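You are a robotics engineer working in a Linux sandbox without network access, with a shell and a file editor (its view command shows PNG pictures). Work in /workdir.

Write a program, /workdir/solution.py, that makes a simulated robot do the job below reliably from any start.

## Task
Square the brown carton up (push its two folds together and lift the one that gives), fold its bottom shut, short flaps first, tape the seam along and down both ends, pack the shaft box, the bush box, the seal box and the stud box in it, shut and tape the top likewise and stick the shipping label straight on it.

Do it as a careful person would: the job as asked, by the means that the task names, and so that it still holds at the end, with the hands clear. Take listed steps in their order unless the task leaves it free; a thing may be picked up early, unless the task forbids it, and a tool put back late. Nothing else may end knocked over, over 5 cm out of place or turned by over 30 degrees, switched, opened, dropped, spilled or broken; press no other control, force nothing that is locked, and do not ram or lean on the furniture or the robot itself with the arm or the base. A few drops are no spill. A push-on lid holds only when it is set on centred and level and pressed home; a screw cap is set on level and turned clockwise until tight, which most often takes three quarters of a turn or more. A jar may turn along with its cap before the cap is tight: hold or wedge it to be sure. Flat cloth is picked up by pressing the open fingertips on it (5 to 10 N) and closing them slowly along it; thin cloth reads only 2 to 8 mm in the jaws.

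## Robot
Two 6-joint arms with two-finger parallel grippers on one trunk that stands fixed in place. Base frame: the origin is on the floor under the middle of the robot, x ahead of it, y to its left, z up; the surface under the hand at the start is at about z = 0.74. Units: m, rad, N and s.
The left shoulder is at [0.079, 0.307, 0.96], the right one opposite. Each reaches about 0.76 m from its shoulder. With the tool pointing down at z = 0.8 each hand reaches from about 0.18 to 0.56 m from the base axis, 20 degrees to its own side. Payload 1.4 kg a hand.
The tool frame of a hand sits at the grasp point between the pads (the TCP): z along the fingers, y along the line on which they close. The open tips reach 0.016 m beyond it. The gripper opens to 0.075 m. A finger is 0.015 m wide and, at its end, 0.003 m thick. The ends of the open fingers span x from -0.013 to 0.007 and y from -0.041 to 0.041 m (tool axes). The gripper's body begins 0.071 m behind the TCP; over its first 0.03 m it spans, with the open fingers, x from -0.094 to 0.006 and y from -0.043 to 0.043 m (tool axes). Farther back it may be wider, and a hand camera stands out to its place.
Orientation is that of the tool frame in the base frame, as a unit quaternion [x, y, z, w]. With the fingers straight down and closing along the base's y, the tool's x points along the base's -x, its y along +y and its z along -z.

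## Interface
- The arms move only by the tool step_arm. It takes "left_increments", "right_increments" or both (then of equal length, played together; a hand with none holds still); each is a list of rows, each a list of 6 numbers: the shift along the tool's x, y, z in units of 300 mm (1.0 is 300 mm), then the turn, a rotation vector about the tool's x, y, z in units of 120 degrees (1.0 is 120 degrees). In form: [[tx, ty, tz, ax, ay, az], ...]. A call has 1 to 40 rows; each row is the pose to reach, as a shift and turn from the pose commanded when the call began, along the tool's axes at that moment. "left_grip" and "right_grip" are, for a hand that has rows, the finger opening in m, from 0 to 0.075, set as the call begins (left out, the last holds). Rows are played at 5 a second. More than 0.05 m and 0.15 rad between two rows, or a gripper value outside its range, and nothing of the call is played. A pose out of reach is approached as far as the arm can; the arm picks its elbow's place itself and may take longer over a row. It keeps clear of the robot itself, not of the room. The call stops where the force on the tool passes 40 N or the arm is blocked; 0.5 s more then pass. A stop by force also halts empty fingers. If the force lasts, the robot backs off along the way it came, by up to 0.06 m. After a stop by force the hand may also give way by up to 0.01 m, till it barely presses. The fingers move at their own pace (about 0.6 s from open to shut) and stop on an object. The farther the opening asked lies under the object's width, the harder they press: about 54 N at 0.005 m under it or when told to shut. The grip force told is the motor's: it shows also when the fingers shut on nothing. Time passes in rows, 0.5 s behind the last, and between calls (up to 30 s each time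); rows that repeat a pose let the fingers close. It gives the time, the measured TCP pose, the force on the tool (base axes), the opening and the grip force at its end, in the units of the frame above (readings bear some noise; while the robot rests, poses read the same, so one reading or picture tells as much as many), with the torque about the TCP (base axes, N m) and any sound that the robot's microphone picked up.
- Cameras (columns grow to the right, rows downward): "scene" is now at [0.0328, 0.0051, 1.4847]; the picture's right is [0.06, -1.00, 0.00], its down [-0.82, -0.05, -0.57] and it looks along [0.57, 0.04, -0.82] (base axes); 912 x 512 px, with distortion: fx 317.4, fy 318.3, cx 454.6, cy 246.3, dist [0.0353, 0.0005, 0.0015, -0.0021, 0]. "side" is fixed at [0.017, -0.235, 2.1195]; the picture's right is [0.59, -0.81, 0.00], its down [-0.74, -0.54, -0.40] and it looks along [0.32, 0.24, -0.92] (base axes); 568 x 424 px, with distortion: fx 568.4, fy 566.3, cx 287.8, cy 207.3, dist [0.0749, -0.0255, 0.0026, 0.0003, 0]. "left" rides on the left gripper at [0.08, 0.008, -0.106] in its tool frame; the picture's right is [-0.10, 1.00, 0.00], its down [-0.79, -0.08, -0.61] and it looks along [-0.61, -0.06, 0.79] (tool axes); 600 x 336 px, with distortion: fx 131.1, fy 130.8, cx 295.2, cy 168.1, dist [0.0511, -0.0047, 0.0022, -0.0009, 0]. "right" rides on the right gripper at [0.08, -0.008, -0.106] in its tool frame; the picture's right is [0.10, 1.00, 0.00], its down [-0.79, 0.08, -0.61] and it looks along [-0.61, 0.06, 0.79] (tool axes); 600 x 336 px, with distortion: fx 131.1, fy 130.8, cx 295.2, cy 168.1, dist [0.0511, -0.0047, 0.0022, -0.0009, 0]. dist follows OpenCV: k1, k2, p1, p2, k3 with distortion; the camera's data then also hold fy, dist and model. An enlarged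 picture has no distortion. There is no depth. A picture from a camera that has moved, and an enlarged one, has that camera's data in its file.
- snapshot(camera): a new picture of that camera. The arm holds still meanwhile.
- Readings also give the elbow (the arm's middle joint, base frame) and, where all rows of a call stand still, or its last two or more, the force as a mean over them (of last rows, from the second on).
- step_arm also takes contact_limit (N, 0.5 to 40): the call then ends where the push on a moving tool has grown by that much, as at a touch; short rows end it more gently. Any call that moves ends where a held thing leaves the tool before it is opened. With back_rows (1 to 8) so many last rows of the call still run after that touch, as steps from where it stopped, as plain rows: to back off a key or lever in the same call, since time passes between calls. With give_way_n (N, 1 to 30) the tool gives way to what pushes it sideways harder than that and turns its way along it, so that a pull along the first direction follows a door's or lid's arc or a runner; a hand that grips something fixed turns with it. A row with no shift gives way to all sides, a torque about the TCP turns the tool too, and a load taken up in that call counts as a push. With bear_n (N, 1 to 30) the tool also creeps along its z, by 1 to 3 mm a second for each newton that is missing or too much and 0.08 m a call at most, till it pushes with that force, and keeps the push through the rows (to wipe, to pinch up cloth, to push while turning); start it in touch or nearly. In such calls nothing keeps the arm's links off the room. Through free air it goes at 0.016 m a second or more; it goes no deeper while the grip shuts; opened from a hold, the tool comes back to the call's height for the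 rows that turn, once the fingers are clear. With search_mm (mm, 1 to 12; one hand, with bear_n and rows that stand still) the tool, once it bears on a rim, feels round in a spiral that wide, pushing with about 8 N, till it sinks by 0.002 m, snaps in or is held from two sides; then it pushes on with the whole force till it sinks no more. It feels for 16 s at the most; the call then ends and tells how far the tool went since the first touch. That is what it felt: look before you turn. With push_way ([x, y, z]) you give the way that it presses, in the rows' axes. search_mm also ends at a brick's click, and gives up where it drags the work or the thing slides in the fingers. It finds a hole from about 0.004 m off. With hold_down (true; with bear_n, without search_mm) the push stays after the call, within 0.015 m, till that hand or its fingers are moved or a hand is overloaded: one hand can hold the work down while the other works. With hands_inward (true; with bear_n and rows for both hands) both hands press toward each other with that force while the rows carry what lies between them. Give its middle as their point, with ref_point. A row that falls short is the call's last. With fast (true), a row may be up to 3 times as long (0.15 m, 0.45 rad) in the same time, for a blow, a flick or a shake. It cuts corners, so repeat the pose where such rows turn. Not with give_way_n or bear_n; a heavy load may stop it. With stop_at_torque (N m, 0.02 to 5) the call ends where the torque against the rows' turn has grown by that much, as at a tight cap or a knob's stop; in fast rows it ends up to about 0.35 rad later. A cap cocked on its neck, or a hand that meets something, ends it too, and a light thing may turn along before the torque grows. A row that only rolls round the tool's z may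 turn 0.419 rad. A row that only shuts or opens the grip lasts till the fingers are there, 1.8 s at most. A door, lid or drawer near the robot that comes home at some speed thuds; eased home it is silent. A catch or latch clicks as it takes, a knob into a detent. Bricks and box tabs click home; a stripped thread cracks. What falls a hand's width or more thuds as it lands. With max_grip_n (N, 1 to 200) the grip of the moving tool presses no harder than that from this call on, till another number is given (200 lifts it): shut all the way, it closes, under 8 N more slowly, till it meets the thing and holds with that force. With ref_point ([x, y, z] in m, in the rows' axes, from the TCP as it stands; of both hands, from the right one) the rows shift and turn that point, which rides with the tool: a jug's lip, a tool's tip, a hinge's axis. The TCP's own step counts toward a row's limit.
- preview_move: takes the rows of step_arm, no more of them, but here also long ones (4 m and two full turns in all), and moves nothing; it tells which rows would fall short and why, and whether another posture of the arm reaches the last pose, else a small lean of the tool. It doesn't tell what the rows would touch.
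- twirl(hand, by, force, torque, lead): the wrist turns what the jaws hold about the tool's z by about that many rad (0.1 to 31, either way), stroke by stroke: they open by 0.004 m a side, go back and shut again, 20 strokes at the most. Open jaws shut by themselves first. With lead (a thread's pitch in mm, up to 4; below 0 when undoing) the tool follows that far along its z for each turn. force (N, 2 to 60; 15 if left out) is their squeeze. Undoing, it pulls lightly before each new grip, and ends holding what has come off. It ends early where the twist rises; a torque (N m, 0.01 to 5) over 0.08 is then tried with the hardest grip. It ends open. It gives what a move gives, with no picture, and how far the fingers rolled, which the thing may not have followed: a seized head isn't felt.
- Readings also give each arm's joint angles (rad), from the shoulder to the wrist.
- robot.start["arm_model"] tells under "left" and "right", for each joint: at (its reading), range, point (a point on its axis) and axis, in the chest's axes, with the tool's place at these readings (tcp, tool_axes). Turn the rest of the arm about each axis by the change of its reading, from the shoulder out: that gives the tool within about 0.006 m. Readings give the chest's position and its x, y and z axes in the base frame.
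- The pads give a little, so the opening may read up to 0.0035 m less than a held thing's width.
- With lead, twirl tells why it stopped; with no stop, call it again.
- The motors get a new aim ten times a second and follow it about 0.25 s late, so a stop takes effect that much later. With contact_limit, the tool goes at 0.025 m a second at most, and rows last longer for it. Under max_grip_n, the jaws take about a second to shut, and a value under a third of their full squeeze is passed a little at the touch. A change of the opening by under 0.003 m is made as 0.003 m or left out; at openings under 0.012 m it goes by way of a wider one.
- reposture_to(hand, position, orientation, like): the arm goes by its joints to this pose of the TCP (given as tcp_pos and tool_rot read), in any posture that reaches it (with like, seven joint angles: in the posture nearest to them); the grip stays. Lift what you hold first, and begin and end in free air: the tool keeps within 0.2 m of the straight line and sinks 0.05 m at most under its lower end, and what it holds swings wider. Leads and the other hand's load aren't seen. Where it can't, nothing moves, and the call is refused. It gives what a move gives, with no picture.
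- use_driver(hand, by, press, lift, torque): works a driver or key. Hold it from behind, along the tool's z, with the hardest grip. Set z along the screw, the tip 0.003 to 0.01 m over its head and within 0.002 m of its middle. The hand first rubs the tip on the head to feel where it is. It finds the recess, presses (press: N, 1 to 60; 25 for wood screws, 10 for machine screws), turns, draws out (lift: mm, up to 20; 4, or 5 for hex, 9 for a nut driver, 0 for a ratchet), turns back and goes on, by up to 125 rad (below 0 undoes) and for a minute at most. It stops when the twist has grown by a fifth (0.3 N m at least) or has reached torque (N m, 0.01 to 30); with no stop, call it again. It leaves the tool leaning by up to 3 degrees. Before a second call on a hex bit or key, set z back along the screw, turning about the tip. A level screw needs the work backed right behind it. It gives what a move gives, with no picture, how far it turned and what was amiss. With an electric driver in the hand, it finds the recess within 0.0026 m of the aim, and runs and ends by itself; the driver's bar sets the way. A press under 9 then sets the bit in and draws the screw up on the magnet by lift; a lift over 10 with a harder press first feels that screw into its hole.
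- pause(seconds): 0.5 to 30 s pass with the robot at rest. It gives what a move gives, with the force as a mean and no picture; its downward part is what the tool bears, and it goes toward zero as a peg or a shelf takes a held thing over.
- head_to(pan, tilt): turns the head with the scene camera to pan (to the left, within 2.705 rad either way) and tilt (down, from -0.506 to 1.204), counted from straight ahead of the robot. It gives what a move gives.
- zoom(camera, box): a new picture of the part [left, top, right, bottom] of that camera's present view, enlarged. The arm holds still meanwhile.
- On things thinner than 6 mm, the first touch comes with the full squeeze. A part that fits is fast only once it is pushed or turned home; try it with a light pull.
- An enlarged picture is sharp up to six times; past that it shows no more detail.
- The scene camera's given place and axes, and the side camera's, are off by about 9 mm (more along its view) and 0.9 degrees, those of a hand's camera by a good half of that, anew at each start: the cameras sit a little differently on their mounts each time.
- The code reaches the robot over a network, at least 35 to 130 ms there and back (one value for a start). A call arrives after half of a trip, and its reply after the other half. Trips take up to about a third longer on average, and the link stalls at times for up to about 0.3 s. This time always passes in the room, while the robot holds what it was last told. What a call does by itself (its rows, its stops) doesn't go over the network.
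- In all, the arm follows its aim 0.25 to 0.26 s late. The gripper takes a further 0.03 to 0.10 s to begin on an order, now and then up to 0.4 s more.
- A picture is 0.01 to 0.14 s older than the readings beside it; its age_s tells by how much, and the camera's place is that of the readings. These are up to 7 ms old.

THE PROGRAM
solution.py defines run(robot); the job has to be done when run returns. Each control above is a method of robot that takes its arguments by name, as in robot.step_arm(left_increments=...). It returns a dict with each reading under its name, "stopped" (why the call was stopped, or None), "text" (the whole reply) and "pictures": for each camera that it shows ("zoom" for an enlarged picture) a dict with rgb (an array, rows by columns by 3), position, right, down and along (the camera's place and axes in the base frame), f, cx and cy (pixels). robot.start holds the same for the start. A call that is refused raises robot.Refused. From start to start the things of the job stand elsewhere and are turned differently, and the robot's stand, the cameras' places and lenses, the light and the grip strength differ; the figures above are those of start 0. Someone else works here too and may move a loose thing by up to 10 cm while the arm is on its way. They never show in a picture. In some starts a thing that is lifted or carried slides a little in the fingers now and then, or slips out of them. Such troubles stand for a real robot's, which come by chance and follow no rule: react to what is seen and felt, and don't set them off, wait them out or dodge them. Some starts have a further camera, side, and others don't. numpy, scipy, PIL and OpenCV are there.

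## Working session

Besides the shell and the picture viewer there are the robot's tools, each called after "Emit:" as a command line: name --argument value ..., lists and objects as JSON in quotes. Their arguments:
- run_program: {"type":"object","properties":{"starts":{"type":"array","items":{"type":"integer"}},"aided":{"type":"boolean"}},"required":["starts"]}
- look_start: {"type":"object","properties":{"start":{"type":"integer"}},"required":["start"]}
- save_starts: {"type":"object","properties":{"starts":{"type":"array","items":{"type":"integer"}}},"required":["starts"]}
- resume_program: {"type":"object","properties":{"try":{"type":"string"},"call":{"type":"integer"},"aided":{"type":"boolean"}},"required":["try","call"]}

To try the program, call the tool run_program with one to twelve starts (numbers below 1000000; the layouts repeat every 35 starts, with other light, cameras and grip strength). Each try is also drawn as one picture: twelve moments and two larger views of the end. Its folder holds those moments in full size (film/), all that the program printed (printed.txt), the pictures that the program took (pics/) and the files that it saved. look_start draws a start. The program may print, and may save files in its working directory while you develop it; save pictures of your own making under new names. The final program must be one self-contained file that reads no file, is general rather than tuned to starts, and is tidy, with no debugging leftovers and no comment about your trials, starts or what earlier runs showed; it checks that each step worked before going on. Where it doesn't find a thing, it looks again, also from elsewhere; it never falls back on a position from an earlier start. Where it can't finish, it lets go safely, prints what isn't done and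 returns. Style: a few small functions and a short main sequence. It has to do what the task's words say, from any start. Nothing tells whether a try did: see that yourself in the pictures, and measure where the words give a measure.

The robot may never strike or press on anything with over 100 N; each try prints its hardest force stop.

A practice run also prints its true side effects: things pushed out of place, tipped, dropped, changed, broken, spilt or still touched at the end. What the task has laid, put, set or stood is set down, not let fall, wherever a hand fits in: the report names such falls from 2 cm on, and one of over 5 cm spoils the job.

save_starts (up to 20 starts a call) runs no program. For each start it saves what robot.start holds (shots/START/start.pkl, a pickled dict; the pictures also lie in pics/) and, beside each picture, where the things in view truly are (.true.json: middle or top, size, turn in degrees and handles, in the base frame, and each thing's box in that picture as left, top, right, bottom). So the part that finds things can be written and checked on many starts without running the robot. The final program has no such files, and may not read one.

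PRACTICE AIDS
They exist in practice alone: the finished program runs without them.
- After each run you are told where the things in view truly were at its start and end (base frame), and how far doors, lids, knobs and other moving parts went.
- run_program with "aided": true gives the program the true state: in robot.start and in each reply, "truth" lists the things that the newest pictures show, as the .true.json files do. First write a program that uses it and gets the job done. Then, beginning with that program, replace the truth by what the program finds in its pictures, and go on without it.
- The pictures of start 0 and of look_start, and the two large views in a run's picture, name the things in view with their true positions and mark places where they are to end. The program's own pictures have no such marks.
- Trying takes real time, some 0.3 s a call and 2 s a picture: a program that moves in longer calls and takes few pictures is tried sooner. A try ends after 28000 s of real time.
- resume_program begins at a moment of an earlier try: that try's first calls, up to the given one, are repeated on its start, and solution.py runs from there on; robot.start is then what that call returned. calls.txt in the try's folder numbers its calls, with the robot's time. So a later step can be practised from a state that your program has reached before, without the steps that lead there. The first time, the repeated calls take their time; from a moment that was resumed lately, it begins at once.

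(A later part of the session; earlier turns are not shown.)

```bash
cd /workdir; sed -n 1,420p src/e_job.py
```

```text
# ---------------------------------------------------------------- picking and placing

def pick(rig, hand, name, grasp, width, force):
    """Takes a thing by this grasp (a pose in its frame) and lifts it a little; False if the jaws missed it."""
    place, gun = rig.places[name], name == 'gun'
    T, above = place @ grasp, (0.07 if gun else 0.055) * Z
    behind = moved(T, -0.022 * gun * place[:3, 0])
    rig.travel(hand, moved(behind, above), min(0.075, width + 0.03))
    if has_moved(rig, hand, name):
        return False
    rig.track({hand: [moved(behind, above - 0.015 * Z), behind] + [T] * gun}, cap=3)
    rig.grip(hand, 0, force)
    rig.shift(**{hand: above - 0.017 * Z})
    if abs(rig.opening(hand) - width) > 0.007:
        rig.move({hand: T})
        rig.grip(hand, 0.075)
        rig.shift(**{hand: above})
        return False
    rig.holds[hand], rig.grasps[hand], rig.load[hand] = name, grasp, balls_of(name, np.linalg.inv(grasp))
    del rig.blocks[name]
    return True


def persist(rig, action):
    """Does something with a thing in the hand, and begins anew if the thing slips out."""
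    for _ in range(4):
        try:
            return action()
        except Slipped as slip:
            print(slip)
            rig.withdraw()
            find(rig, slip.name)
    raise Trouble('a thing kept slipping from the fingers')


def release(rig, hand, place, spread=0.03):
    name = rig.holds.pop(hand)
    rig.grip(hand, min(0.075, rig.opening(hand) + spread))
    rig.load[hand] = NOTHING
    note(rig, name, place)


def set_down(rig, hand, place):
    T, up = place @ rig.grasps[hand], 0.075 if rig.holds[hand] == 'gun' else 0.065
    rig.travel(hand, moved(T, 0.04 * Z), step=0.03)
    rig.track({hand: moved(T, 0.015 * Z)}, tries=2)
    rig.move({hand: [moved(rig.told[hand], -0.015 * Z), moved(T, -0.002 * Z)]}, 0.008)
    release(rig, hand, place)
    rig.shift(**{hand: up * Z})


def on_table(rig, points):
    """How far the outermost of these points lies inside the table's edges."""
    return -clearance(np.c_[points[:, :2], np.full((len(points), 2), [-1, 0])][:, None], [rig.table]).max()


def spots(xs, ys, yaws, z=TABLE):
    return [flat(x, y, yaw, z) for x in xs for y in ys for yaw in yaws]


def slide(rig, paths, down, cap):
    """Sets the fingertips down on a thing, and takes it along their paths from where they come to stand."""
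    for hand, path in paths.items():
        rig.travel(hand, moved(path[0], 0.03 * Z), 0)
    rig.track({hand: moved(path[0], 0.012 * Z) for hand, path in paths.items()}, cap=3, tries=2)
    rig.slacken(*paths)
    rig.move({hand: [path[0], pushing(hand, path[0], -down * Z)] for hand, path in paths.items()}, 0.01)
    offsets = {hand: (tip_of(rig.at(hand)) - tip_of(path[0])) * [1, 1, 0] for hand, path in paths.items()}
    count = min(map(len, paths.values()))
    for k in (*range(1, count), count - 1):
        ways = {hand: unit_rows(tip_of(path[k]) - tip_of(path[k - 1])) for hand, path in paths.items()}
        rig.track({hand: rig.level(hand, moved(path[k], offsets[hand] + 0.005 * ways[hand])) for hand, path in paths.items()},
                  cap, step=0.012, push={hand: 2 * way - down * Z for hand, way in ways.items()})
    rig.shift(**dict.fromkeys(paths, 0.05 * Z))


def drag(rig, start, goal, points, down):
    """Slides the carton with a fingertip of each hand on its top, at the first of that hand's points that serves."""
    longest = max(np.linalg.norm(put(goal, point) - put(start, point)) for hand in HANDS for point in points[hand])
    places = [between(start, goal, s) for s in np.linspace(0, 1, 2 * int(longest / 0.05) + 3)]
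    paths, some = {}, slice(None, None, len(places) // 2)
    for hand in HANDS:
        def room(path):
            between_arms = min((apart([left], [right]) for left, right in zip(paths.get('left', [])[some], path[some])), default=1)
            return min(0.012, between_arms - 0.005, rig.rate(hand, [moved(T, up * Z) for T in path[some] for up in (0.01, 0.035)], ('carton',)))

        paths[hand] = best([[tip(put(C, point), aim(-azimuth * SIGN[hand], lean)) for C in places]
                            for point in points[hand] for lean in (20, 10, 30) for azimuth in (45, 20, 70, 0)], room, -0.007)
    slide(rig, paths, down, 4.5)


# ---------------------------------------------------------------- the gun

TAPING_GRASP = pose(HANDLE, aim(180))


def plain_grasp(lean):
    return pose(HANDLE, aim(0, lean))


def gun_room(rig, place, grasps):
    """Room to spare for the gun at this place, and for the hand at these grasps."""
    balls = balls_of('gun', moved(place, 0.012 * Z))
    room = clearance(balls[None], rig.obstacles(('gun', 'table')))[0]
    return min(room, on_table(rig, balls[6:]), *(rig.rate('right', moved(place @ G, up * Z), ('gun',), 0.05) + 0.3 * (up - 0.01) for G in grasps for up in (0.01, 0.05)))


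def take_gun(rig, grasp):
    for _ in range(4):
        if 'right' in rig.holds:
            return
        find(rig, 'gun')
        if not pick(rig, 'right', 'gun', grasp, 0.022, 200):
            rig.retire('right')
    if 'right' not in rig.holds:
        raise Trouble('the tape gun could not be taken')


def move_gun(rig, grasp, place):
    def carry():
        take_gun(rig, grasp)
        set_down(rig, 'right', place)

    persist(rig, carry)


def turning_place(rig, C, height, lean):
    """The room at the place on the carton where the gun can lie so that the hand can take it either way round, and that place."""
    def room(T):
        poses = [moved(T @ G, up * Z) for G in (plain_grasp(lean), TAPING_GRASP) for up in (0.02, 0.055)]
        spare = 0.1 * margin('right', poses)
        return spare - 0.05 if spare < 0 else min(clearance(balls_of('gun', T)[None], rig.obstacles(('gun', 'carton', 'table')))[0], rig.rate('right', poses, ('gun', 'carton'), 0.05))

    xs, ys = (np.arange(-0.06, 0.07, 0.03), np.arange(-0.24, 0.04, 0.03)) if height < 0.05 else ((-0.03, 0), (-0.06, -0.03, 0, 0.03))
    places = [pose(put(C, [x, y, height]), turn(Z, yaw)) @ pose([-0.03, 0, 0]) for x in xs for y in ys for yaw in range(-100, -20, 10)]
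    return highest(places, room)


def park_gun(rig):
    """Lays the gun, held for taping, as far to the right as there is room."""
    places = spots(np.arange(0.25, 0.6, 0.03), np.arange(-0.63, -0.1, 0.03), range(75, 300, 15))
    places = sorted((T for T in places if margin('right', T @ TAPING_GRASP) > 0.12), key=lambda T: balls_of('gun', T)[:, 1].max())
    place = next((T for T in places if gun_room(rig, T, [TAPING_GRASP]) > 0.012), None)
    if place is None:
        raise Trouble('there is no room for the tape gun')
    move_gun(rig, TAPING_GRASP, place)


def home_lean(rig, ignore=()):
    return best((15, 25, 8, 0), lambda lean: min(0.015, rig.rate('right', [moved(rig.places['gun home'] @ plain_grasp(lean), up * Z) for up in (0, 0.065)], ('gun', 'table') + ignore)))


def ready_gun(rig):
    """Turns the gun round, since the wrist can tape with it only when it holds it back to front."""
    lean = home_lean(rig)
    move_gun(rig, plain_grasp(lean), turning_place(rig, rig.places['carton'], 0.012, lean)[1])
    park_gun(rig)


FINISHING = [C for yaw in (25, 0, 90) for C in spots((0.44, 0.48, 0.41), (0.05, 0.09, 0.13), [yaw])]


def return_gun(rig):
    """Lays the gun where it was found; if need be, it is first turned round again on the finished carton."""
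    def room(C):
        beside = clearance(balls_of('gun', home)[None], [block(C, *SHAPES['top shut'][0])])[0]
        return min(0.018, standing_room(rig, C, 0.1), beside - 0.025, turning_place(rig, C, top, lean)[0])

    home, top, lean = rig.places['gun home'], CREASE['top'] + 0.003, home_lean(rig, ('carton',))
    if rig.places['gun'][2, 3] < TABLE + 0.05 and not near(rig.places['gun'], home, 0.1, 45):
        C = slide_shut(rig, 'top shut', best(FINISHING, room), lambda C, tries: room(C) > 0.01 - 0.003 * tries)
        rig.retire('left')
        move_gun(rig, TAPING_GRASP, turning_place(rig, C, top, lean)[1])
    for _ in range(3):
        move_gun(rig, plain_grasp(lean), home)
        rig.retire()
        if near(find(rig, 'gun'), home, 0.03, 20):
            return
    raise Trouble('the tape gun does not lie where it was found')


# ---------------------------------------------------------------- squaring and turning

def at_fold(C, hand, point, lean=45):
    return C @ tip(point, turn(X, -lean * SIGN[hand]) @ aim(0))


def fold_at(angle):
    """The right fold of the carton as it is opened."""
    return np.array([0, -0.12, 0.004]) + 0.168 * turn(X, -angle) @ -Y


def clamp(C, hand, centre, pitch, out=0.0):
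    """Fingertips against an end wall."""
    R = turn(Y, pitch) @ axes(turn(X, -78 * SIGN[hand]) @ -Z, Z)
    return C @ tip(centre + (0.12 + out) * SIGN[hand] * Y - 0.005 * R[:, 0], R)


# For each quarter turn: the tilts (0 is bottom up), how far the bottom reaches, the grip point and the jaws' opening.
# Number 0 only carries the carton, bottom up.
TURNS = {0: ((0, 0), DEPTH + FLAP, np.array([0.02, 0, 0]), 0.05),
         1: ((-90, 0), DEPTH + FLAP, np.array([0, 0, 0.02]), 0.05),
         2: ((0, -90), DEPTH + 0.004, np.array([0.02, 0, 0]), 0.05),
         3: ((-90, -180), DEPTH + 0.004, np.array([0.02, 0, 0.01]), 0.035)}


def quarter_turn(number, start, goal):
    """Frames, grip points and angles by which the carton is turned."""
    tilts, bottom, grip, _ = TURNS[number]

    def height(tilt):
        up = np.cos(np.radians(tilt))
        return max(-up * bottom, up * (DEPTH + FLAP)) + 0.089 * abs(np.sin(np.radians(tilt)))

    shares = np.r_[0, np.linspace(0, 1, 10), 1]
    lifts = np.r_[0, np.full(10, 0.03), 0]
    turned = shares * (tilts[1] - tilts[0])
    return [(between(start, goal, s), (height(tilts[0] + a) + lift) * Z + turn(Y, a) @ grip, a + 90 * (number != 1))
            for s, a, lift in zip(shares, turned, lifts)]


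def turn_plan(rig, number, start, goal, ignore=()):
    """The room that a quarter turn leaves, and each hand's best roll for it."""
    stages, rolls, spare = quarter_turn(number, start, goal), {}, 1

    def rate(hand, roll):
        poses = [clamp(C, hand, p, a + roll) for C, p, a in stages[4:9:2]]
        poses += [clamp(C, hand, p, a + roll, out) for C, p, a in (stages[0], stages[-1]) for out in (0, 0.02)]
        return rig.rate(hand, poses, ('carton',) + ignore, TURNS[number][3])

    for hand in HANDS[::-1]:
        room, rolls[hand] = max((rate(hand, roll), roll) for roll in (-90, -75, -60, -45))
        spare = min(spare, room)
        if ignore and spare < -0.01:
            break
    return spare, rolls


def stations():
    """Places where the carton faces the robot, so that both hands reach it alike."""
    return [flat(x, y, np.degrees(np.arctan2(y, x - 0.06)) + skew)
            for x in (0.39, 0.42, 0.45, 0.48) for y in np.arange(0, 0.21, 0.03) for skew in (-6, -3, 0, 3)]


def outline(C, low, high):
    return put(C, [[x, y, 0] for x in (low[0], high[0]) for y in (low[1], high[1])])


def standing_room(rig, C, half):
    """Room round the carton that reaches so far across, and how safely it stands on the table."""
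    rim = np.vstack([rod([x, -0.125, 0.03], [x, 0.125, 0.03], 0, 4) for x in (-half, half)])
    return min(clearance(np.c_[put(C, rim[:, :3]), rim[:, 3]][None], rig.obstacles(('carton', 'table', *BOXES)))[0],
               on_table(rig, outline(C, [-0.04, -0.12], [0.04, 0.12])) - 0.015)


def rate_station(rig, C):
    room = min(standing_room(rig, C, 0.137), 0.01 + 0.1 * pinch_hold('bottom', 1, [(C, 0)])[0])
    return room if room < -0.02 else min(room, short_flap_room(rig, C, 'bottom') + 0.004, *(turn_plan(rig, n, C, C, tuple(BOXES))[0] for n in (1, 2, 3)))


def rate_bench(rig, C):
    """How well the open carton stands for packing and for folding its short top flaps."""
    return min(standing_room(rig, C, 0.1), 0.1 * margin('left', inside(C, 'stud box', *PACKING['stud box'][:2], 0.02, 0)),
               0.1 * pinch_hold('top', -1, [(C, 0), (C, TRAP)])[0], short_flap_room(rig, C, 'top'))


def rate_squaring(rig, C, station):
    boxes = tuple(BOXES)
    poses = {'left': [at_fold(C, 'left', [0, 0.14, 0.02]), at_fold(C, 'left', [0, 0.12, 0.03], 62)],
             'right': [nudge(C, 0.01, 0, 0.03), cradle(C, 10, 0.06), cradle(C, 90), cradle(C, 135)]}
    rim = np.vstack([rod([x, -0.29, 0.02], [x, 0.12, 0.02], 0, 9) for x in (-0.137, 0, 0.137)])
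    room = clearance(np.c_[put(C, rim[:, :3]), rim[:, 3]][None], rig.obstacles(boxes + ('carton', 'table')))[0]
    spare = min(room, on_table(rig, outline(C, [-0.05, -0.29], [0.05, 0.14])) - 0.01,
                *(rig.rate(hand, poses[hand], boxes + ('carton', 'table')) for hand in HANDS))
    return spare - 0.02 if spare < -0.02 else min(spare, turn_plan(rig, 1, C, station, boxes)[0])


def flat_room(C):
    return block(C, [-0.145, -0.3, 0], [0.145, 0.135, 0.2])


def best_place(options, score, least):
    """The best of these places on the table, made better yet by small steps."""
    rough = best(options, score, least)
    return flat(*climb(lambda values: score(flat(*values)), np.r_[rough[:2, 3], yaw_of(rough)], (0.01, 0.015, 3), 2)[1])


def choose_places(rig):
    """Where the carton is turned, where it is packed, where it is squared and where it is taped."""
    def squaring_score(C):
        return (min(rate_squaring(rig, C, station), 0.012) - 0.01 * gap(C, rig.places['carton'])[0]
                - 0.002 * sum(stands_clear(name, rig.places[name], ([flat_room(C)], None)) < 0 for name in awkward))

    station = best_place(stations(), lambda C: min(rate_station(rig, C), 0.01) - 0.02 * gap(C, flat(0.44, 0, 0))[0], -0.02)
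    bench = best([station] + spots((0.39, 0.42, 0.45), (0, 0.04, 0.08), (0, 8)), lambda C: min(rate_bench(rig, C), 0.01) - 0.01 * gap(C, station)[0], 0)
    awkward = [name for name in BOXES if not box_grasps(rig, name, rig.places[name])]
    squaring = best_place(spots(np.arange(0.38, 0.49, 0.02), np.arange(0, 0.22, 0.03), range(-1, 24, 6)), squaring_score, -0.02)
    rig.places.update(station=station, bench=bench, squaring=squaring, **{end + ' taping': taping_place(rig, end, bench) for end in CREASE})


LEFT_FOLD, RUN_UP, JAWS = 0.121 * Y, 0.016 * Y, 0.028


def squeeze(C, right, fold, force, left_lean=38, lift=1):
    """Commands under which the right hand, at this pose, pushes its fold toward the left fingertip."""
    way = C[:3, :3] @ unit(LEFT_FOLD - fold) * force
    return {'left': pushing('left', at_fold(C, 'left', LEFT_FOLD, left_lean), -way * [0.85, 0.85, 0] - (2 + 0.25 * force) * Z),
            'right': pushing('right', right, way + lift * Z)}


def span(rig):
    return np.linalg.norm(tip_of(rig.at('left')) - tip_of(rig.at('right')))


def nudge(C, jaws, angle, out=0.0):
    """The right hand with its upper fingertip in the middle of the fold; at angle 0 the lower one is on the table."""
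    reach = (jaws / 2 + 0.003) * np.sqrt(0.5)
    return at_fold(C, 'right', fold_at(angle) + [0, -0.002 - reach - out, reach - 0.006])


def meet_folds(rig, C, jaws):
    """Stands the left fingertip on the table as a stop and pushes the carton up to it; C is where it then lies."""
    poses = {'left': at_fold(C, 'left', LEFT_FOLD, 38), 'right': nudge(C, jaws, 0, 0.03)}
    for hand, T in poses.items():
        rig.travel(hand, moved(T, 0.035 * Z), jaws * (hand == 'right'))
    rig.track({hand: moved(T, 0.012 * Z) for hand, T in poses.items()}, cap=3)
    rig.move({hand: [T, pushing(hand, T, -(7 if hand == 'left' else 3) * Z)] for hand, T in poses.items()}, 0.008)
    hover = (rig.at('right')[2, 3] - poses['right'][2, 3] + 0.002) * Z
    rig.track({'right': [moved(nudge(C, jaws, 0, out), hover) for out in (0.03, 0.015)]}, cap=2, step=0.008)
    log('hover', hover[2], rig.at('right')[2, 3] - poses['right'][2, 3] - hover[2], tip_of(rig.at('left'))[2])
    return rig.move(squeeze(C, moved(nudge(C, jaws, 0), hover), fold_at(0), 10, lift=0), 0.006)


def press_folds(rig, C, jaws, stages):
    steps = [squeeze(C, nudge(C, jaws, angle), fold_at(angle), force) for angle, force in stages]
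    rig.move({hand: [step[hand] for step in steps] for hand in HANDS}, 0.008)


def crack_open(rig, C, jaws):
    """Pushes the folds together and lifts the right one, which gives; False if the carton stayed flat."""
    if not meet_folds(rig, C, jaws):
        return False
    before = span(rig)
    for stages in (((2, 24), (2, 24), (5, 24), (5, 24), (9, 22)), ((16, 16), (22, 12), (27, 10))):
        press_folds(rig, C, jaws, stages)
        log('crack', true_shear(rig), round(1000 * (span(rig) - before), 1))
        if span(rig) < before - 0.025:
            return False
    for stages in (((33, 8.5), (40, 7.5)), ((50, 7), (60, 6.5))):
        if span(rig) > before - 0.005:
            press_folds(rig, C, jaws, ((20, 4), (5, 2)))
            return False
        press_folds(rig, C, jaws, stages)
        log('crack', true_shear(rig), round(1000 * (span(rig) - before), 1))
    return True


def cradle(C, angle, out=0.0):
    """The right jaws, open by JAWS, astride the right fold."""
    below = max(angle, 45)
    lower = JAWS * np.sqrt(0.5) / np.sin(np.radians(below)) * turn(X, -below) @ Y
    return at_fold(C, 'right', fold_at(angle) + lower + JAWS / 2 * turn(X, -45) @ Z - out * Y)


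def lift_fold(rig, C, angles):
    """Lifts the fold in the right jaws through these angles; False if the carton does not follow."""
    steps = [squeeze(C, cradle(C, a), fold_at(a), np.interp(a, [10, 22, 30, 45, 60, 90], [18, 14, 11.5, 8.5, 6.5, 4.5]),
                     np.interp(a, [10, 30, 75, 105], [38, 45, 45, 62])) for a in angles]
    rig.insist({hand: [step[hand] for step in steps] for hand in HANDS}, 0.009, {'right': JAWS})
    log('lift', angles[-1], true_shear(rig), rig.at('right')[:3, 3] - cradle(C, angles[-1])[:3, 3], tip_of(rig.at('left')) - put(C, LEFT_FOLD), round(span(rig), 3))
    if span(rig) < np.linalg.norm(LEFT_FOLD - fold_at(angles[-1])) + 0.03:
        return True
    rig.insist({'right': [cradle(C, a) for a in np.linspace(angles[-1], 10, 6)]}, 0.012)
    rig.grip('right', 0.07)
    rig.insist({'right': cradle(C, 10, 0.07)}, 0.012)
    return False


def take_fold(rig, C, shear):
    """Stands the left fingertip down as a stop and lifts the fold of a carton that is ajar already."""
    stop, angle = at_fold(C, 'left', LEFT_FOLD, 38), max(13, shear)
    rig.travel('left', moved(stop, 0.035 * Z), 0)
    rig.move({'left': [stop, pushing('left', stop, -7 * Z)]}, 0.008)
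    rig.travel('right', cradle(C, angle, 0.07), 0.07)
    rig.move({'right': [cradle(C, angle, 0.05), cradle(C, angle, RUN_UP[1])]}, 0.012)
    rig.grip('right', JAWS)
    return all(lift_fold(rig, C, (a,)) for a in (14, 22, 30, 45, 60) if a > shear)


def square_up(rig):
    """Opens the carton and bends it past square, so that it springs back to square."""
    for jaws in (0.007, 0.01, 0.004, 0.007, 0.01, None):
        C, shear = find_tube(rig)
        if abs(shear - 90) < 12:
            return C @ pose(-WIDTH * np.cos(np.radians(shear)) * Y)
        if jaws is None or shear > 90:
            raise Trouble('the carton could not be squared')
        C = (place_flat(rig) if shear < 15 else C) @ pose(RUN_UP)
        opened = crack_open(rig, C, jaws) if shear < 5.5 else take_fold(rig, C, shear)
        if opened and all(lift_fold(rig, C, angles) for angles in ((75,), (90, 105), (120,), (130,))):
            rig.call('pause', seconds=30)
            rig.insist({'right': [cradle(C, a) for a in (120, 105, 90)] + [backed(cradle(C, 85), 0.04)]}, 0.012)
            rig.insist({'left': at_fold(C, 'left', LEFT_FOLD + [0, 0.03, 0.004], 62)}, 0.012)
            rig.shift(left=C[:3, :3] @ [0, 0.03, 0.06])
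        else:
            rig.shift(left=C[:3, :3] @ [0, 0.02, 0.05], right=C[:3, :3] @ [0, -0.05, 0.03])


def turn_over(rig, number, start, before, after):
    """Turns the carton by a quarter between both hands and sets it down at the station."""
    spare, rolls = turn_plan(rig, number, start, rig.places['station'])
    log('turn', number, spare, rolls)
    if spare < -0.035:
        raise Trouble('the carton stands where it cannot be turned')
    plan, gives = quarter_turn(number, start, rig.places['station']), dict.fromkeys(HANDS, 0.0)

    def poses(stages, out=0.0, force=0.0):
        return {hand: [pushing(hand, clamp(C, hand, p, a + rolls[hand], gives[hand] + out), -force * SIGN[hand] * C[:3, 1]) for C, p, a in stages]
```

```bash
cd /workdir; sed -n 420,860p src/e_job.py
```

```text
        return {hand: [pushing(hand, clamp(C, hand, p, a + rolls[hand], gives[hand] + out), -force * SIGN[hand] * C[:3, 1]) for C, p, a in stages]
                for hand in HANDS}

    for hand, (T,) in poses(plan[:1], 0.02).items():
        rig.travel(hand, T, TURNS[number][3])
    rig.move(poses(plan[:1]), 0.012)
    rig.move(poses(plan[:1], force=6), 0.011)
    gives = {hand: np.clip(SIGN[hand] * start[:3, 1] @ (tip_of(rig.at(hand)) - tip_of(T)), -0.025, 0.025) for hand, (T,) in poses(plan[:1]).items()}
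    log(' gives', gives)
    for stages in (plan[:2], plan[2:7], plan[7:-1], plan[-1:]):
        rig.insist(poses(stages, force=6.3), 0.011)
        log(' turning', turn_report(rig, stages[-1]))
    rig.move(poses(plan[-1:], 0.008), 0.006)
    rig.move(poses(plan[-1:], 0.04))
    note(rig, 'carton', rig.places['station'], after)
    if number and not has_turned(rig, before, after):
        raise Trouble('the carton did not turn')


def turn_bottom_up(rig):
    turn_over(rig, 1, square_up(rig), 'tube', 'bottom open')


# ---------------------------------------------------------------- the flaps

TRAP = 47   # bent so far, a long flap stays over the short ones


def on_flap(C, end, way, angle, R, out, aside, up=0.068):
    """The hand, turned by R, with its fingertip on the outside of the flap that folds this way."""
    crease = CREASE[end] * Z - way * [WIDTH, LENGTH, 0] - 0.0035 * abs(way[1]) * Z
    return C @ tip(crease + aside + turn(np.cross(Z, way), angle) @ (up * Z - out * way), R)


def short_flap(C, end, hand, skew, angle, out=0.002):
    R = aim(-90 * SIGN[hand] + skew, np.interp(angle, [0, 30, 70, 130], [60, 45, 45, 15]))
    return on_flap(C, end, -SIGN[hand] * Y, angle, R, out, 0.025 * (end == 'top' and hand == 'right') * X)


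def short_flap_skew(rig, C, end, hand):
    """The room that a hand has at its short flap, and how far it is best turned for it."""
    return max((min(0.012, rig.rate(hand, [short_flap(C, end, hand, skew, *at) for at in ((0, 0.04), (30, 0.06), (70,), (97,), (125,), (155,))], ('carton', *BOXES)))
                - 1e-5 * abs(skew), skew) for skew in (0, -12, 12, -24, 24))


def short_flap_room(rig, C, end):
    return min(short_flap_skew(rig, C, end, hand)[0] for hand in HANDS)


def long_flap(C, end, hand, angle, out=0.003, azimuth=-125, up=0.068):
    """The left fingertip on the outside of the far long flap, or the right one on that of the near one."""
    aims = ((azimuth, 50, 0), (-90, 25, -22)) if hand == 'left' else ((0, 65, 0), (0, 35, 0))
    R = aim(*(np.interp(angle, [0, 90], pair) for pair in zip(*aims)))
    return on_flap(C, end, -SIGN[hand] * X, angle, R, out, 0, up)


def pinch(C, end, hold, angle, out=0.0):
    """The left jaws round a long flap's edge; the hold tells which flap (1 is the far one), where along it and the hand's lean."""
    side, along, lean = hold
    return C @ pose([side * WIDTH, along, CREASE[end]], turn(Y, -side * angle)) @ pose((0.072 + 0.004 * (lean > 70) + out) * Z, aim(-90, lean))


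def pinch_hold(end, side, stages):
    """The margin that the joints can keep through stages of the carton's place and the flap's angle, and the hold to take.

    A hand that leans much may meet the flap's edge with its body, so that is the last choice."""
    holds = [(side, *way) for way in ((0.06, 50), (0.02, 50), (0.06, 62), (0.02, 56), (0.02, 62), (0.03, 68), (0.02, 75))]
    margins = {hold: min(0.15, margin('left', [pinch(C, end, hold, angle, out) for C, angle in stages for out in (0, 0.04)])) for hold in holds}
    return max(margins.values()), max(holds, key=lambda hold: min(margins[hold], 0.15 if hold[2] < 65 else 0.05))


def take_flap(rig, C, end, hold, angle):
    rig.travel('left', pinch(C, end, hold, angle, 0.04), 0.07)
    rig.track({'left': [pinch(C, end, hold, angle, out) for out in (0.025, 0)]}, cap=3)
    if rig.grip('left', 0) > 0.012:
        log('REGRIP', hold, rig.opening('left'))
        rig.grip('left', 0.06)
        rig.track({'left': pinch(C, end, hold, angle, 0.007)}, cap=3, tries=2)
        rig.grip('left', 0)


def leave_flap(rig, C, end, hold, angle):
    rig.grip('left', 0.05)
    rig.shift(left=pinch(C, end, hold, angle, 0.02)[:3, 3] - pinch(C, end, hold, angle)[:3, 3])
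    rig.track({'left': pinch(C, end, hold, angle, 0.052)}, cap=3, tries=2)


def bend(rig, on, spans, cap=12, force=0, brace=None):
    """Bends flaps through their spans of angles; the fingertips wait for the card, so as not to slide down it.

    brace gives the hand that keeps the carton in place meanwhile, its pose and how hard it bears down."""
    angle, last, stalls = min(a for a, _ in spans.values()), max(b for _, b in spans.values()), 0
    for _ in range(8 + int(last - angle) // 8):
        goals, ways, push = {}, {}, {}
        for hand, span in spans.items():
            a = np.clip(angle, *span)
            goals[hand], ways[hand] = on(hand, a), unit(tip_of(on(hand, a + 1)) - tip_of(on(hand, a - 1)))
            push[hand] = force * min(1, (a - span[0]) / 28) * ways[hand]
        if brace:
            hand, T, down = brace
            goals[hand], ways[hand] = rig.level(hand, T) if down else T, sum(ways.values()) * [-1, -1, 0]
            push[hand] = sum(push.values()) * [-1, -1, 0] - down * Z
        rig.track(goals, cap, push=push)
        lag = sum((tip_of(T) - tip_of(rig.at(hand))) @ ways[hand] for hand, T in goals.items()) / len(spans) / 0.0012
        log(' bend', round(angle), round(lag))
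        stalls = (stalls + 1) * (lag > 19)
        if angle == last and lag < 6 or stalls > 3:
            return
        angle = min(last, angle + np.clip(20 - lag, 0, 14))


def bend_short_flaps(rig, end):
    """Bends both flaps far in and holds them, since card springs back; over the boxes the near long flap traps the right one."""
    C, angles = on_station(rig) if end == 'bottom' else on_bench(rig), rig.flaps
    deepest = {'left': 155, 'right': 155} if end == 'bottom' else {'left': 146, 'right': 97}
    skews = {hand: short_flap_skew(rig, C, end, hand)[1] for hand in HANDS}
    first = {hand: np.clip(angles[hand] - 10, -5, 70) for hand in HANDS}

    def on(hand, *at):
        return short_flap(C, end, hand, skews[hand], *at)

    def leave(*hands):
        rig.insist({hand: [on(hand, a) for a in np.linspace(deepest[hand], 45, 8)] + [on(hand, 30, 0.06)] for hand in hands}, 0.025)

    for hand in HANDS:
        rig.travel(hand, on(hand, first[hand], 0.04), 0)
    rig.track({hand: on(hand, first[hand], 0.015) for hand in HANDS}, cap=3)
    note(rig, 'carton', C, end + ' folded')
    ahead = max(HANDS, key=first.get)
    if abs(first['left'] - first['right']) > 25:
        first[ahead] = 97
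        bend(rig, on, {ahead: (angles[ahead], 97)})
    bend(rig, on, {hand: (first[hand], deepest[hand]) for hand in HANDS})
    rig.call('pause', seconds=30)
    if end == 'bottom':
        leave(*HANDS)
    else:
        leave('left')
        trap_short_flap(rig, max(0, angles['near']), lambda: leave('right'))
    rig.retire()


def trap_short_flap(rig, upright, make_room):
    """Bends the near long flap over the short one that the right hand holds down, and keeps it there till that hand has made room."""
    C = find_held_carton(rig, 'top folded')
    hold = pinch_hold('top', -1, [(C, upright), (C, TRAP)])[1]
    take_flap(rig, C, 'top', hold, upright)
    rig.track({'left': [pinch(C, 'top', hold, a) for a in (*np.linspace(upright, TRAP, 5)[1:], TRAP)]}, cap=4, step=0.01)
    rig.call('pause', seconds=10)
    make_room()
    rig.track({'left': [pinch(C, 'top', hold, a) for a in (38, 28)]}, cap=4, step=0.01)
    leave_flap(rig, C, 'top', hold, 28)


def fold_short_flaps(rig, end):
    for tries in range(4):
        find_carton(rig)
        if rig.flaps['left'] > 76 and rig.flaps['right'] > 89 - 4 * max(tries, 1):
            return
        if tries < 3:
            bend_short_flaps(rig, end)
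    raise Trouble('the short flaps would not stay in')


def swing_to(rig, end, goal):
    """Slides and turns the open carton, which has just been seen, by one of its long flaps."""
    C = rig.places['carton']
    for _ in range(3):
        if near(C, goal, 0.015, 4.5):
            break
        places, angles = [between(C, goal, s) for s in np.linspace(0, 1, 6)], {1: rig.flaps['far'], -1: rig.flaps['near']}
        holds = [pinch_hold(end, side, [(T, angle) for T in (*places[::2], goal)]) for side, angle in angles.items()]
        hold = max(holds, key=lambda pair: min(pair[0], 0.03) - 0.001 * angles[pair[1][0]] + 0.02 * pair[1][0])[1]
        rig.retire('right')
        take_flap(rig, C, end, hold, angles[hold[0]])
        rig.track({'left': [pinch(T, end, hold, angles[hold[0]]) for T in places[1:] + [goal]]}, cap=6, step=0.012)
        leave_flap(rig, goal, end, hold, angles[hold[0]])
        note(rig, 'carton', goal, rig.shape)
        C = find_carton(rig)
    return C


def on_bench(rig):
    """Where the upright carton, which has just been seen, stands after it has been moved to the bench if need be."""
    return rig.places['carton'] if rate_bench(rig, rig.places['carton']) > 0.003 else swing_to(rig, 'top', rig.places['bench'])


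def on_station(rig):
    """Where the carton, just seen bottom up, stands after it has been squared at the station if need be.

    It shears at a touch while its flaps are up, so it is carried between both hands, which squares it too."""
    station = rig.places['station']
    for _ in range(3):
        C = rig.places['carton']
        if abs(rig.skew) < 4.5 and (near(C, station, 0.015, 4) or short_flap_room(rig, C, 'bottom') > 0):
            break
        if min(rig.flaps[hand] for hand in HANDS) > 60:
            return swing_to(rig, 'bottom', station)
        turn_over(rig, 0, C, rig.shape, rig.shape)
        find_carton(rig)
    return rig.places['carton']


def long_flap_azimuth(rig, C, end, ignore=()):
    """The room that the hands have at the long flaps, and from where the left one best comes."""
    right = [long_flap(C, end, 'right', *at) for at in ((0, 0.035), (35, 0.05), (60,), (88,))]
    brace = [long_flap(C, end, 'right', a, 0, up=0.04) for a in (0, 28)]

    def room(azimuth):
        left = [long_flap(C, end, 'left', *at, azimuth=azimuth) for at in ((0, 0.035), (35, 0.05), (45,), (88,))]
        return min(0.012, rig.rate('left', left, ('carton', *ignore)), apart(left, brace) - 0.005, apart(left[-1:], right)) - 1e-5 * azimuth

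    spare, azimuth = highest((-155, -145, -135, -125, -115), room)
    return min(spare, rig.rate('right', right, ('carton', *ignore))), azimuth


def bend_long_flaps(rig, C, end, angles):
    """Bends one long flap down after the other, and the other hand keeps the carton from sliding away."""
    def on(hand, angle, out=0.003, up=0.068):
        return long_flap(C, end, hand, angle, out, azimuth, up)

    azimuth = long_flap_azimuth(rig, C, end)[1]
    for hand in HANDS[::-1]:
        rig.travel(hand, on(hand, angles[hand], 0.035), 0.04 * (hand == 'right'))
    rig.track({'right': on('right', angles['right'], 0.015, 0.04)}, cap=3)
    brace = 'right', on('right', angles['right'], 0, 0.04), 0
    for hand in HANDS:
        rig.slacken(hand)
        rig.track({hand: on(hand, angles[hand], 0.015)}, cap=3)
        bend(rig, on, {hand: (angles[hand] - 5, 88)}, 7, 4.5, brace)
        brace = hand, on(hand, 88), 11
        rig.slacken(hand)
        rig.move({hand: pushing(hand, on(hand, 88), -11 * Z)}, 0.012)
    rig.call('pause', seconds=4)
    rig.move({hand: [on(hand, a) for a in (75, 62, 50)] + [on(hand, 35, 0.05)] for hand in HANDS}, 0.02)


def fold_long_flaps(rig, end):
    """Turns the carton to where it is taped, and bends its long flaps until they stay half shut.

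    If neither of them has given, a short flap has risen between them and is bent in again."""
    for tries in range(4):
        C = find_carton(rig)
        if tries in (1, 2) and max(rig.flaps['far'], rig.flaps['near']) < 30:
            bend_short_flaps(rig, end)
            C = find_carton(rig)
        if rig.flaps['far'] < 25 or not near(C, rig.places[end + ' taping'], 0.045, 15):
            C = swing_to(rig, end, rig.places[end + ' taping'])
        if min(rig.flaps['far'], rig.flaps['near']) > 40:
            return note(rig, 'carton', C, end + ' ajar')
        if tries < 3:
            bend_long_flaps(rig, C, end, {'left': rig.flaps['far'], 'right': rig.flaps['near']})
            rig.retire()
    raise Trouble('the long flaps would not stay down')


# ---------------------------------------------------------------- taping

def gun_on(C, end, along, up, tilt):
    """The right hand's pose with the roller's middle at this place on the seam's plane."""
    R = turn(X, tilt) @ np.column_stack([-Z, -Y, -X])
    return C @ pose([0, along, CREASE[end] + 0.0035 + up] - R @ ROLLER, R) @ TAPING_GRASP


def press_on(C, end, across, along, R, up=0.0):
    return C @ tip([across, along, CREASE[end] + 0.0035 + up], R)


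# The fingertips grip only while they stand within some 40 degrees of square to the card.
FIRST_HOLD = (0, 0.088, aim(-90, 34))
STROKE = ((-0.165, -0.06, -3), (-0.162, 0.035, -3), (0, 0.012, -25), (0.12, 0.012, -48), (0.152, 0.018, -48),
          (0.137, -0.065, -48), (0.15, -0.06, -20))


def side_hold(rig, C, end):
    """The room that the left hand has while the gun goes down the left end, and how it best holds the carton then."""
    def room(hold):
        left = arm_balls('left', joints('left', press_on(C, end, *hold)), hand_balls(0))
        return min(0.015, clearance(left, [], arm)[0] - 0.028, clearance(left, [], gun)[0]) - 0.07 * hold[1]

    q = np.array([joints('right', gun_on(C, end, *at)) for at in STROKE[2:]])
    arm, gun = (arm_balls('right', q, balls).reshape(-1, 4) for balls in (hand_balls(0.022), balls_of('gun', np.linalg.inv(TAPING_GRASP))))
    holds = [(0.06, along, aim(*angles)) for along in (0, 0.04, 0.08)
             for angles in ((-90, 25, -22), (-90, 15, -28), (-110, 28, -18), (-135, 33, -8), (-160, 34, 0))]
    holds = [hold for hold in holds if rig.rate('left', [press_on(C, end, *hold, up) for up in (0, 0.05)], ('carton', *BOXES)) > 0.01]
    return highest(holds, room)


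def taping_place(rig, end, station):
    def score(C):
        ignore = ('carton', 'table', 'gun') + tuple(BOXES)
        hold = press_on(C, end, *FIRST_HOLD)
        spare = min(0.025, standing_room(rig, C, 0.1),
                    rig.rate('right', [gun_on(C, end, *at) for at in STROKE], ignore, 0.022, balls_of('gun', np.linalg.inv(TAPING_GRASP))),
                    0.2 * pinch_hold(end, 1, [(C, 0)])[0], rig.rate('left', [pushing('left', hold, -14 * Z), moved(hold, 0.085 * Z)], ignore, 0.055))
        if spare < -0.005:
            return spare
        return min(spare, long_flap_azimuth(rig, C, end, ignore)[0], side_hold(rig, C, end)[0]) + 0.1 * spare + 0.002 * (1 - gap(C, station)[1])

    return best(spots(np.arange(0.36, 0.52, 0.03), np.arange(-0.09, 0.07, 0.03), (45, 53, 60, 67)), score, -0.005)


def hold_down(rig, C, end, hold, stages, push):
    """Presses on the top with both left fingers, through stages of height and opening, and gives the hand's pose."""
    rig.travel('left', press_on(C, end, *hold, stages[0][0]), stages[0][1])
    for up, opening in stages[1:]:
        rig.track({'left': press_on(C, end, *hold, up)}, cap=12, grip={'left': opening})
    rig.move({'left': pushing('left', press_on(C, end, *hold, 0.003), C[:3, :3] @ push)}, 0.01)
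    log('hold', tip_of(rig.at('left'))[2] - C[2, 3] - CREASE[end] - 0.0035, rig.force('left'), flaps(truth(rig)))
    return press_on(C, end, *hold, 0.003)


class Stroke:
    """The roller's run over the carton; what it touches and what the camera sees tell how far off the readings are."""

    def __init__(self, rig, C, end):
        self.rig, self.C, self.end = rig, C, end
        self.error, self.doubt = np.zeros(3), 0.015 ** 2 * np.eye(3)
        self.sag, self.pull, self.across, self.brace = np.zeros(6), np.zeros(3), 0.0, None

    def seam(self):
        return moved(self.C, (CREASE[self.end] + 0.0035) * Z)

    def place(self):
        """Where the roller's middle is, across, along and above the seam."""
        return put(np.linalg.inv(self.seam()), put(self.rig.at('right') @ np.linalg.inv(TAPING_GRASP), ROLLER) + self.error)

    def learn(self, ways, point):
        """Takes in that the roller's middle lies level with the point in each of these ways."""
        ways = np.atleast_2d(ways)
        self.doubt += 0.004 ** 2 * np.eye(3)
        gain = self.doubt @ ways.T @ np.linalg.inv(ways @ self.doubt @ ways.T + 0.002 ** 2 * np.eye(len(ways)))
        self.error += gain @ ways @ (point - put(self.seam(), self.place()))
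        self.doubt -= gain @ ways @ self.doubt

    def sight(self, least=0.42):
        found = find_roller(self.rig, put(self.seam(), self.place()), least)
        if found is not None:
            self.learn(*found)

    def roll(self, along, up, tilt, push=(0, 0), tries=1, step=0.01):
        """Runs the roller to this place, pushing along and up with these forces and pulling as the tape asks.

        The left hand, if it braces the carton, takes up half of the push along."""
        free, R = np.r_[0, push] == 0, self.C[:3, :3]
        T = moved(gun_on(self.C, self.end, along, up, tilt), self.across * R[:, 0] - self.error)
        gun, q = T @ np.linalg.inv(TAPING_GRASP), joints('right', T)
        J = R.T @ jacobian('right', q, put(gun, ROLLER))
        for _ in range(tries):
            self.pull *= free
            lead = J.T @ (self.pull + np.r_[0, push]) / STIFFNESS + lead_for('right', T, 4.5 * Z, put(gun, [0.03, 0, 0.029]))
            goals = {'right': tool('right', q + lead + self.sag)}
            if self.brace is not None:
                goals['left'] = pushing('left', self.brace, R @ [0, 1.5 - push[0] / 2, -14])
            self.rig.insist(goals, step)
            miss = free * ([self.across, along, up] - self.place())
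            self.pull = np.clip(self.pull + 0.7 * np.linalg.solve(J / STIFFNESS @ J.T, miss), -9, 9)
            log('roll', (along, up, tilt), push, roller_report(self.rig, self.C, self.end), 'est', (self.place() * 1000).round(), 'pull', self.pull.round(1), self.rig.heard[-12:])
            if np.linalg.norm(miss) < 0.004:
                break
        return T

    def settle(self, *at):
        """Goes to a place in free air and learns how far the arm sags there."""
        T = self.roll(*at, step=0.02)
        self.sag += 0.8 * (joints('right', T) - joints('right', self.rig.at('right')))
        self.pull = np.zeros(3)

    def touch(self, along, up, tilt, push):
        """Bears on the carton and learns where its face is."""
        self.roll(along, up, tilt, push)
        k = 1 if push[0] else 2
        if abs(self.place()[k] - (along, up)[k - 1]) > 0.028:
            raise Trouble('the roller missed the carton')
        self.doubt += 0.008 ** 2 * np.outer(self.C[:3, k], self.C[:3, k])
        self.learn(self.C[:3, k], put(self.seam(), [0, along, up]))
        self.roll(along, self.place()[2] if k == 1 else up, tilt, push)


WALL = LENGTH + 0.0145   # where the roller's middle is as it bears on an end wall


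def bring_gun(rig, end):
    """Holds the long flaps down with the left hand and brings the gun over the carton's right end."""
    take_gun(rig, TAPING_GRASP)
    C = find_carton(rig, end + ' ajar')
    hold_down(rig, C, end, FIRST_HOLD, ((0.085, 0.075), (0.048, 0.075), (0.036, 0.062), (0.025, 0.053), (0.014, 0.048), (0.005, 0.042)), [0, -3, -14])
    C = find_held_carton(rig, end + ' shut')
    rig.travel('right', gun_on(C, end, -0.15, 0.05, -3), step=0.035)
    return Stroke(rig, C, end)


def tape_right_end(rig, stroke):
    """Rolls up the right end, and again a little aside if the tape is not heard to unwind."""
    for stroke.across in (0.005, 0.016, -0.008):
        stroke.settle(-0.16, 0.03, -3)
        stroke.sight()
        stroke.roll(-0.163, -0.064, -3, tries=2, step=0.02)
        stroke.touch(-WALL, -0.064, -3, (7, 0))
        for up in (-0.04, -0.016):
            stroke.roll(-WALL, up, -3, (7, 0))
        if 'rip' in rig.heard:
            break
        stroke.pull = np.zeros(3)
        stroke.roll(-0.16, -0.016, -3)
    stroke.across = 0.0
    stroke.roll(-WALL, 0.028, -3, tries=3)
    stroke.sight()
    stroke.roll(-0.109, 0.028, -3, tries=4)


def tape_seam(rig, stroke):
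    """Rolls along the seam; half way the left hand makes room and holds the carton by its far flap."""
    stroke.touch(-0.109, 0.0125, -3, (0, -7))
    stroke.sight()
    for along, tilt in ((-0.08, -6), (-0.05, -10), (-0.02, -15)):
        stroke.roll(along, 0.0125, tilt, (0, -7))
    rig.shift(left=0.05 * Z)
    stroke.brace = hold_down(rig, stroke.C, stroke.end, side_hold(rig, stroke.C, stroke.end)[1], ((0.04, 0), (0.01, 0)), [0, 1.5, -14])
    stroke.C = find_held_carton(rig, stroke.end + ' shut')
    for along, tilt in ((0.02, -28), (0.05, -40), (0.08, -48)):
        stroke.sight(0.62)
        stroke.roll(along, 0.0125, tilt, (0, -7))
    stroke.touch(0.09, 0.0125, -48, (0, -7))
    stroke.sight(0.62)
    stroke.roll(0.113, 0.0125, -48, (0, -7), tries=2)


def tape_left_end(rig, stroke):
    """Rolls down the left end and tips the gun until its blade is heard to cut."""
    stroke.across = -0.006
    stroke.roll(0.152, 0.018, -48, tries=3)
    stroke.roll(0.15, -0.013, -48, tries=3)
    stroke.touch(WALL, -0.013, -48, (-7, 0))
    stroke.C, rig.heard = find_held_carton(rig, stroke.end + ' shut'), ''
    stroke.roll(WALL, -0.04, -48, (-7, 0), tries=2)
    for tilt, force in ((-20, 5), (-14, 8), (-8, 9)):
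        stroke.roll(WALL, -0.064, -48, (-7, 0), tries=2)
        stroke.roll(WALL, -0.064, tilt, (-force, 0))
        if 'snap' in rig.heard:
            return
```

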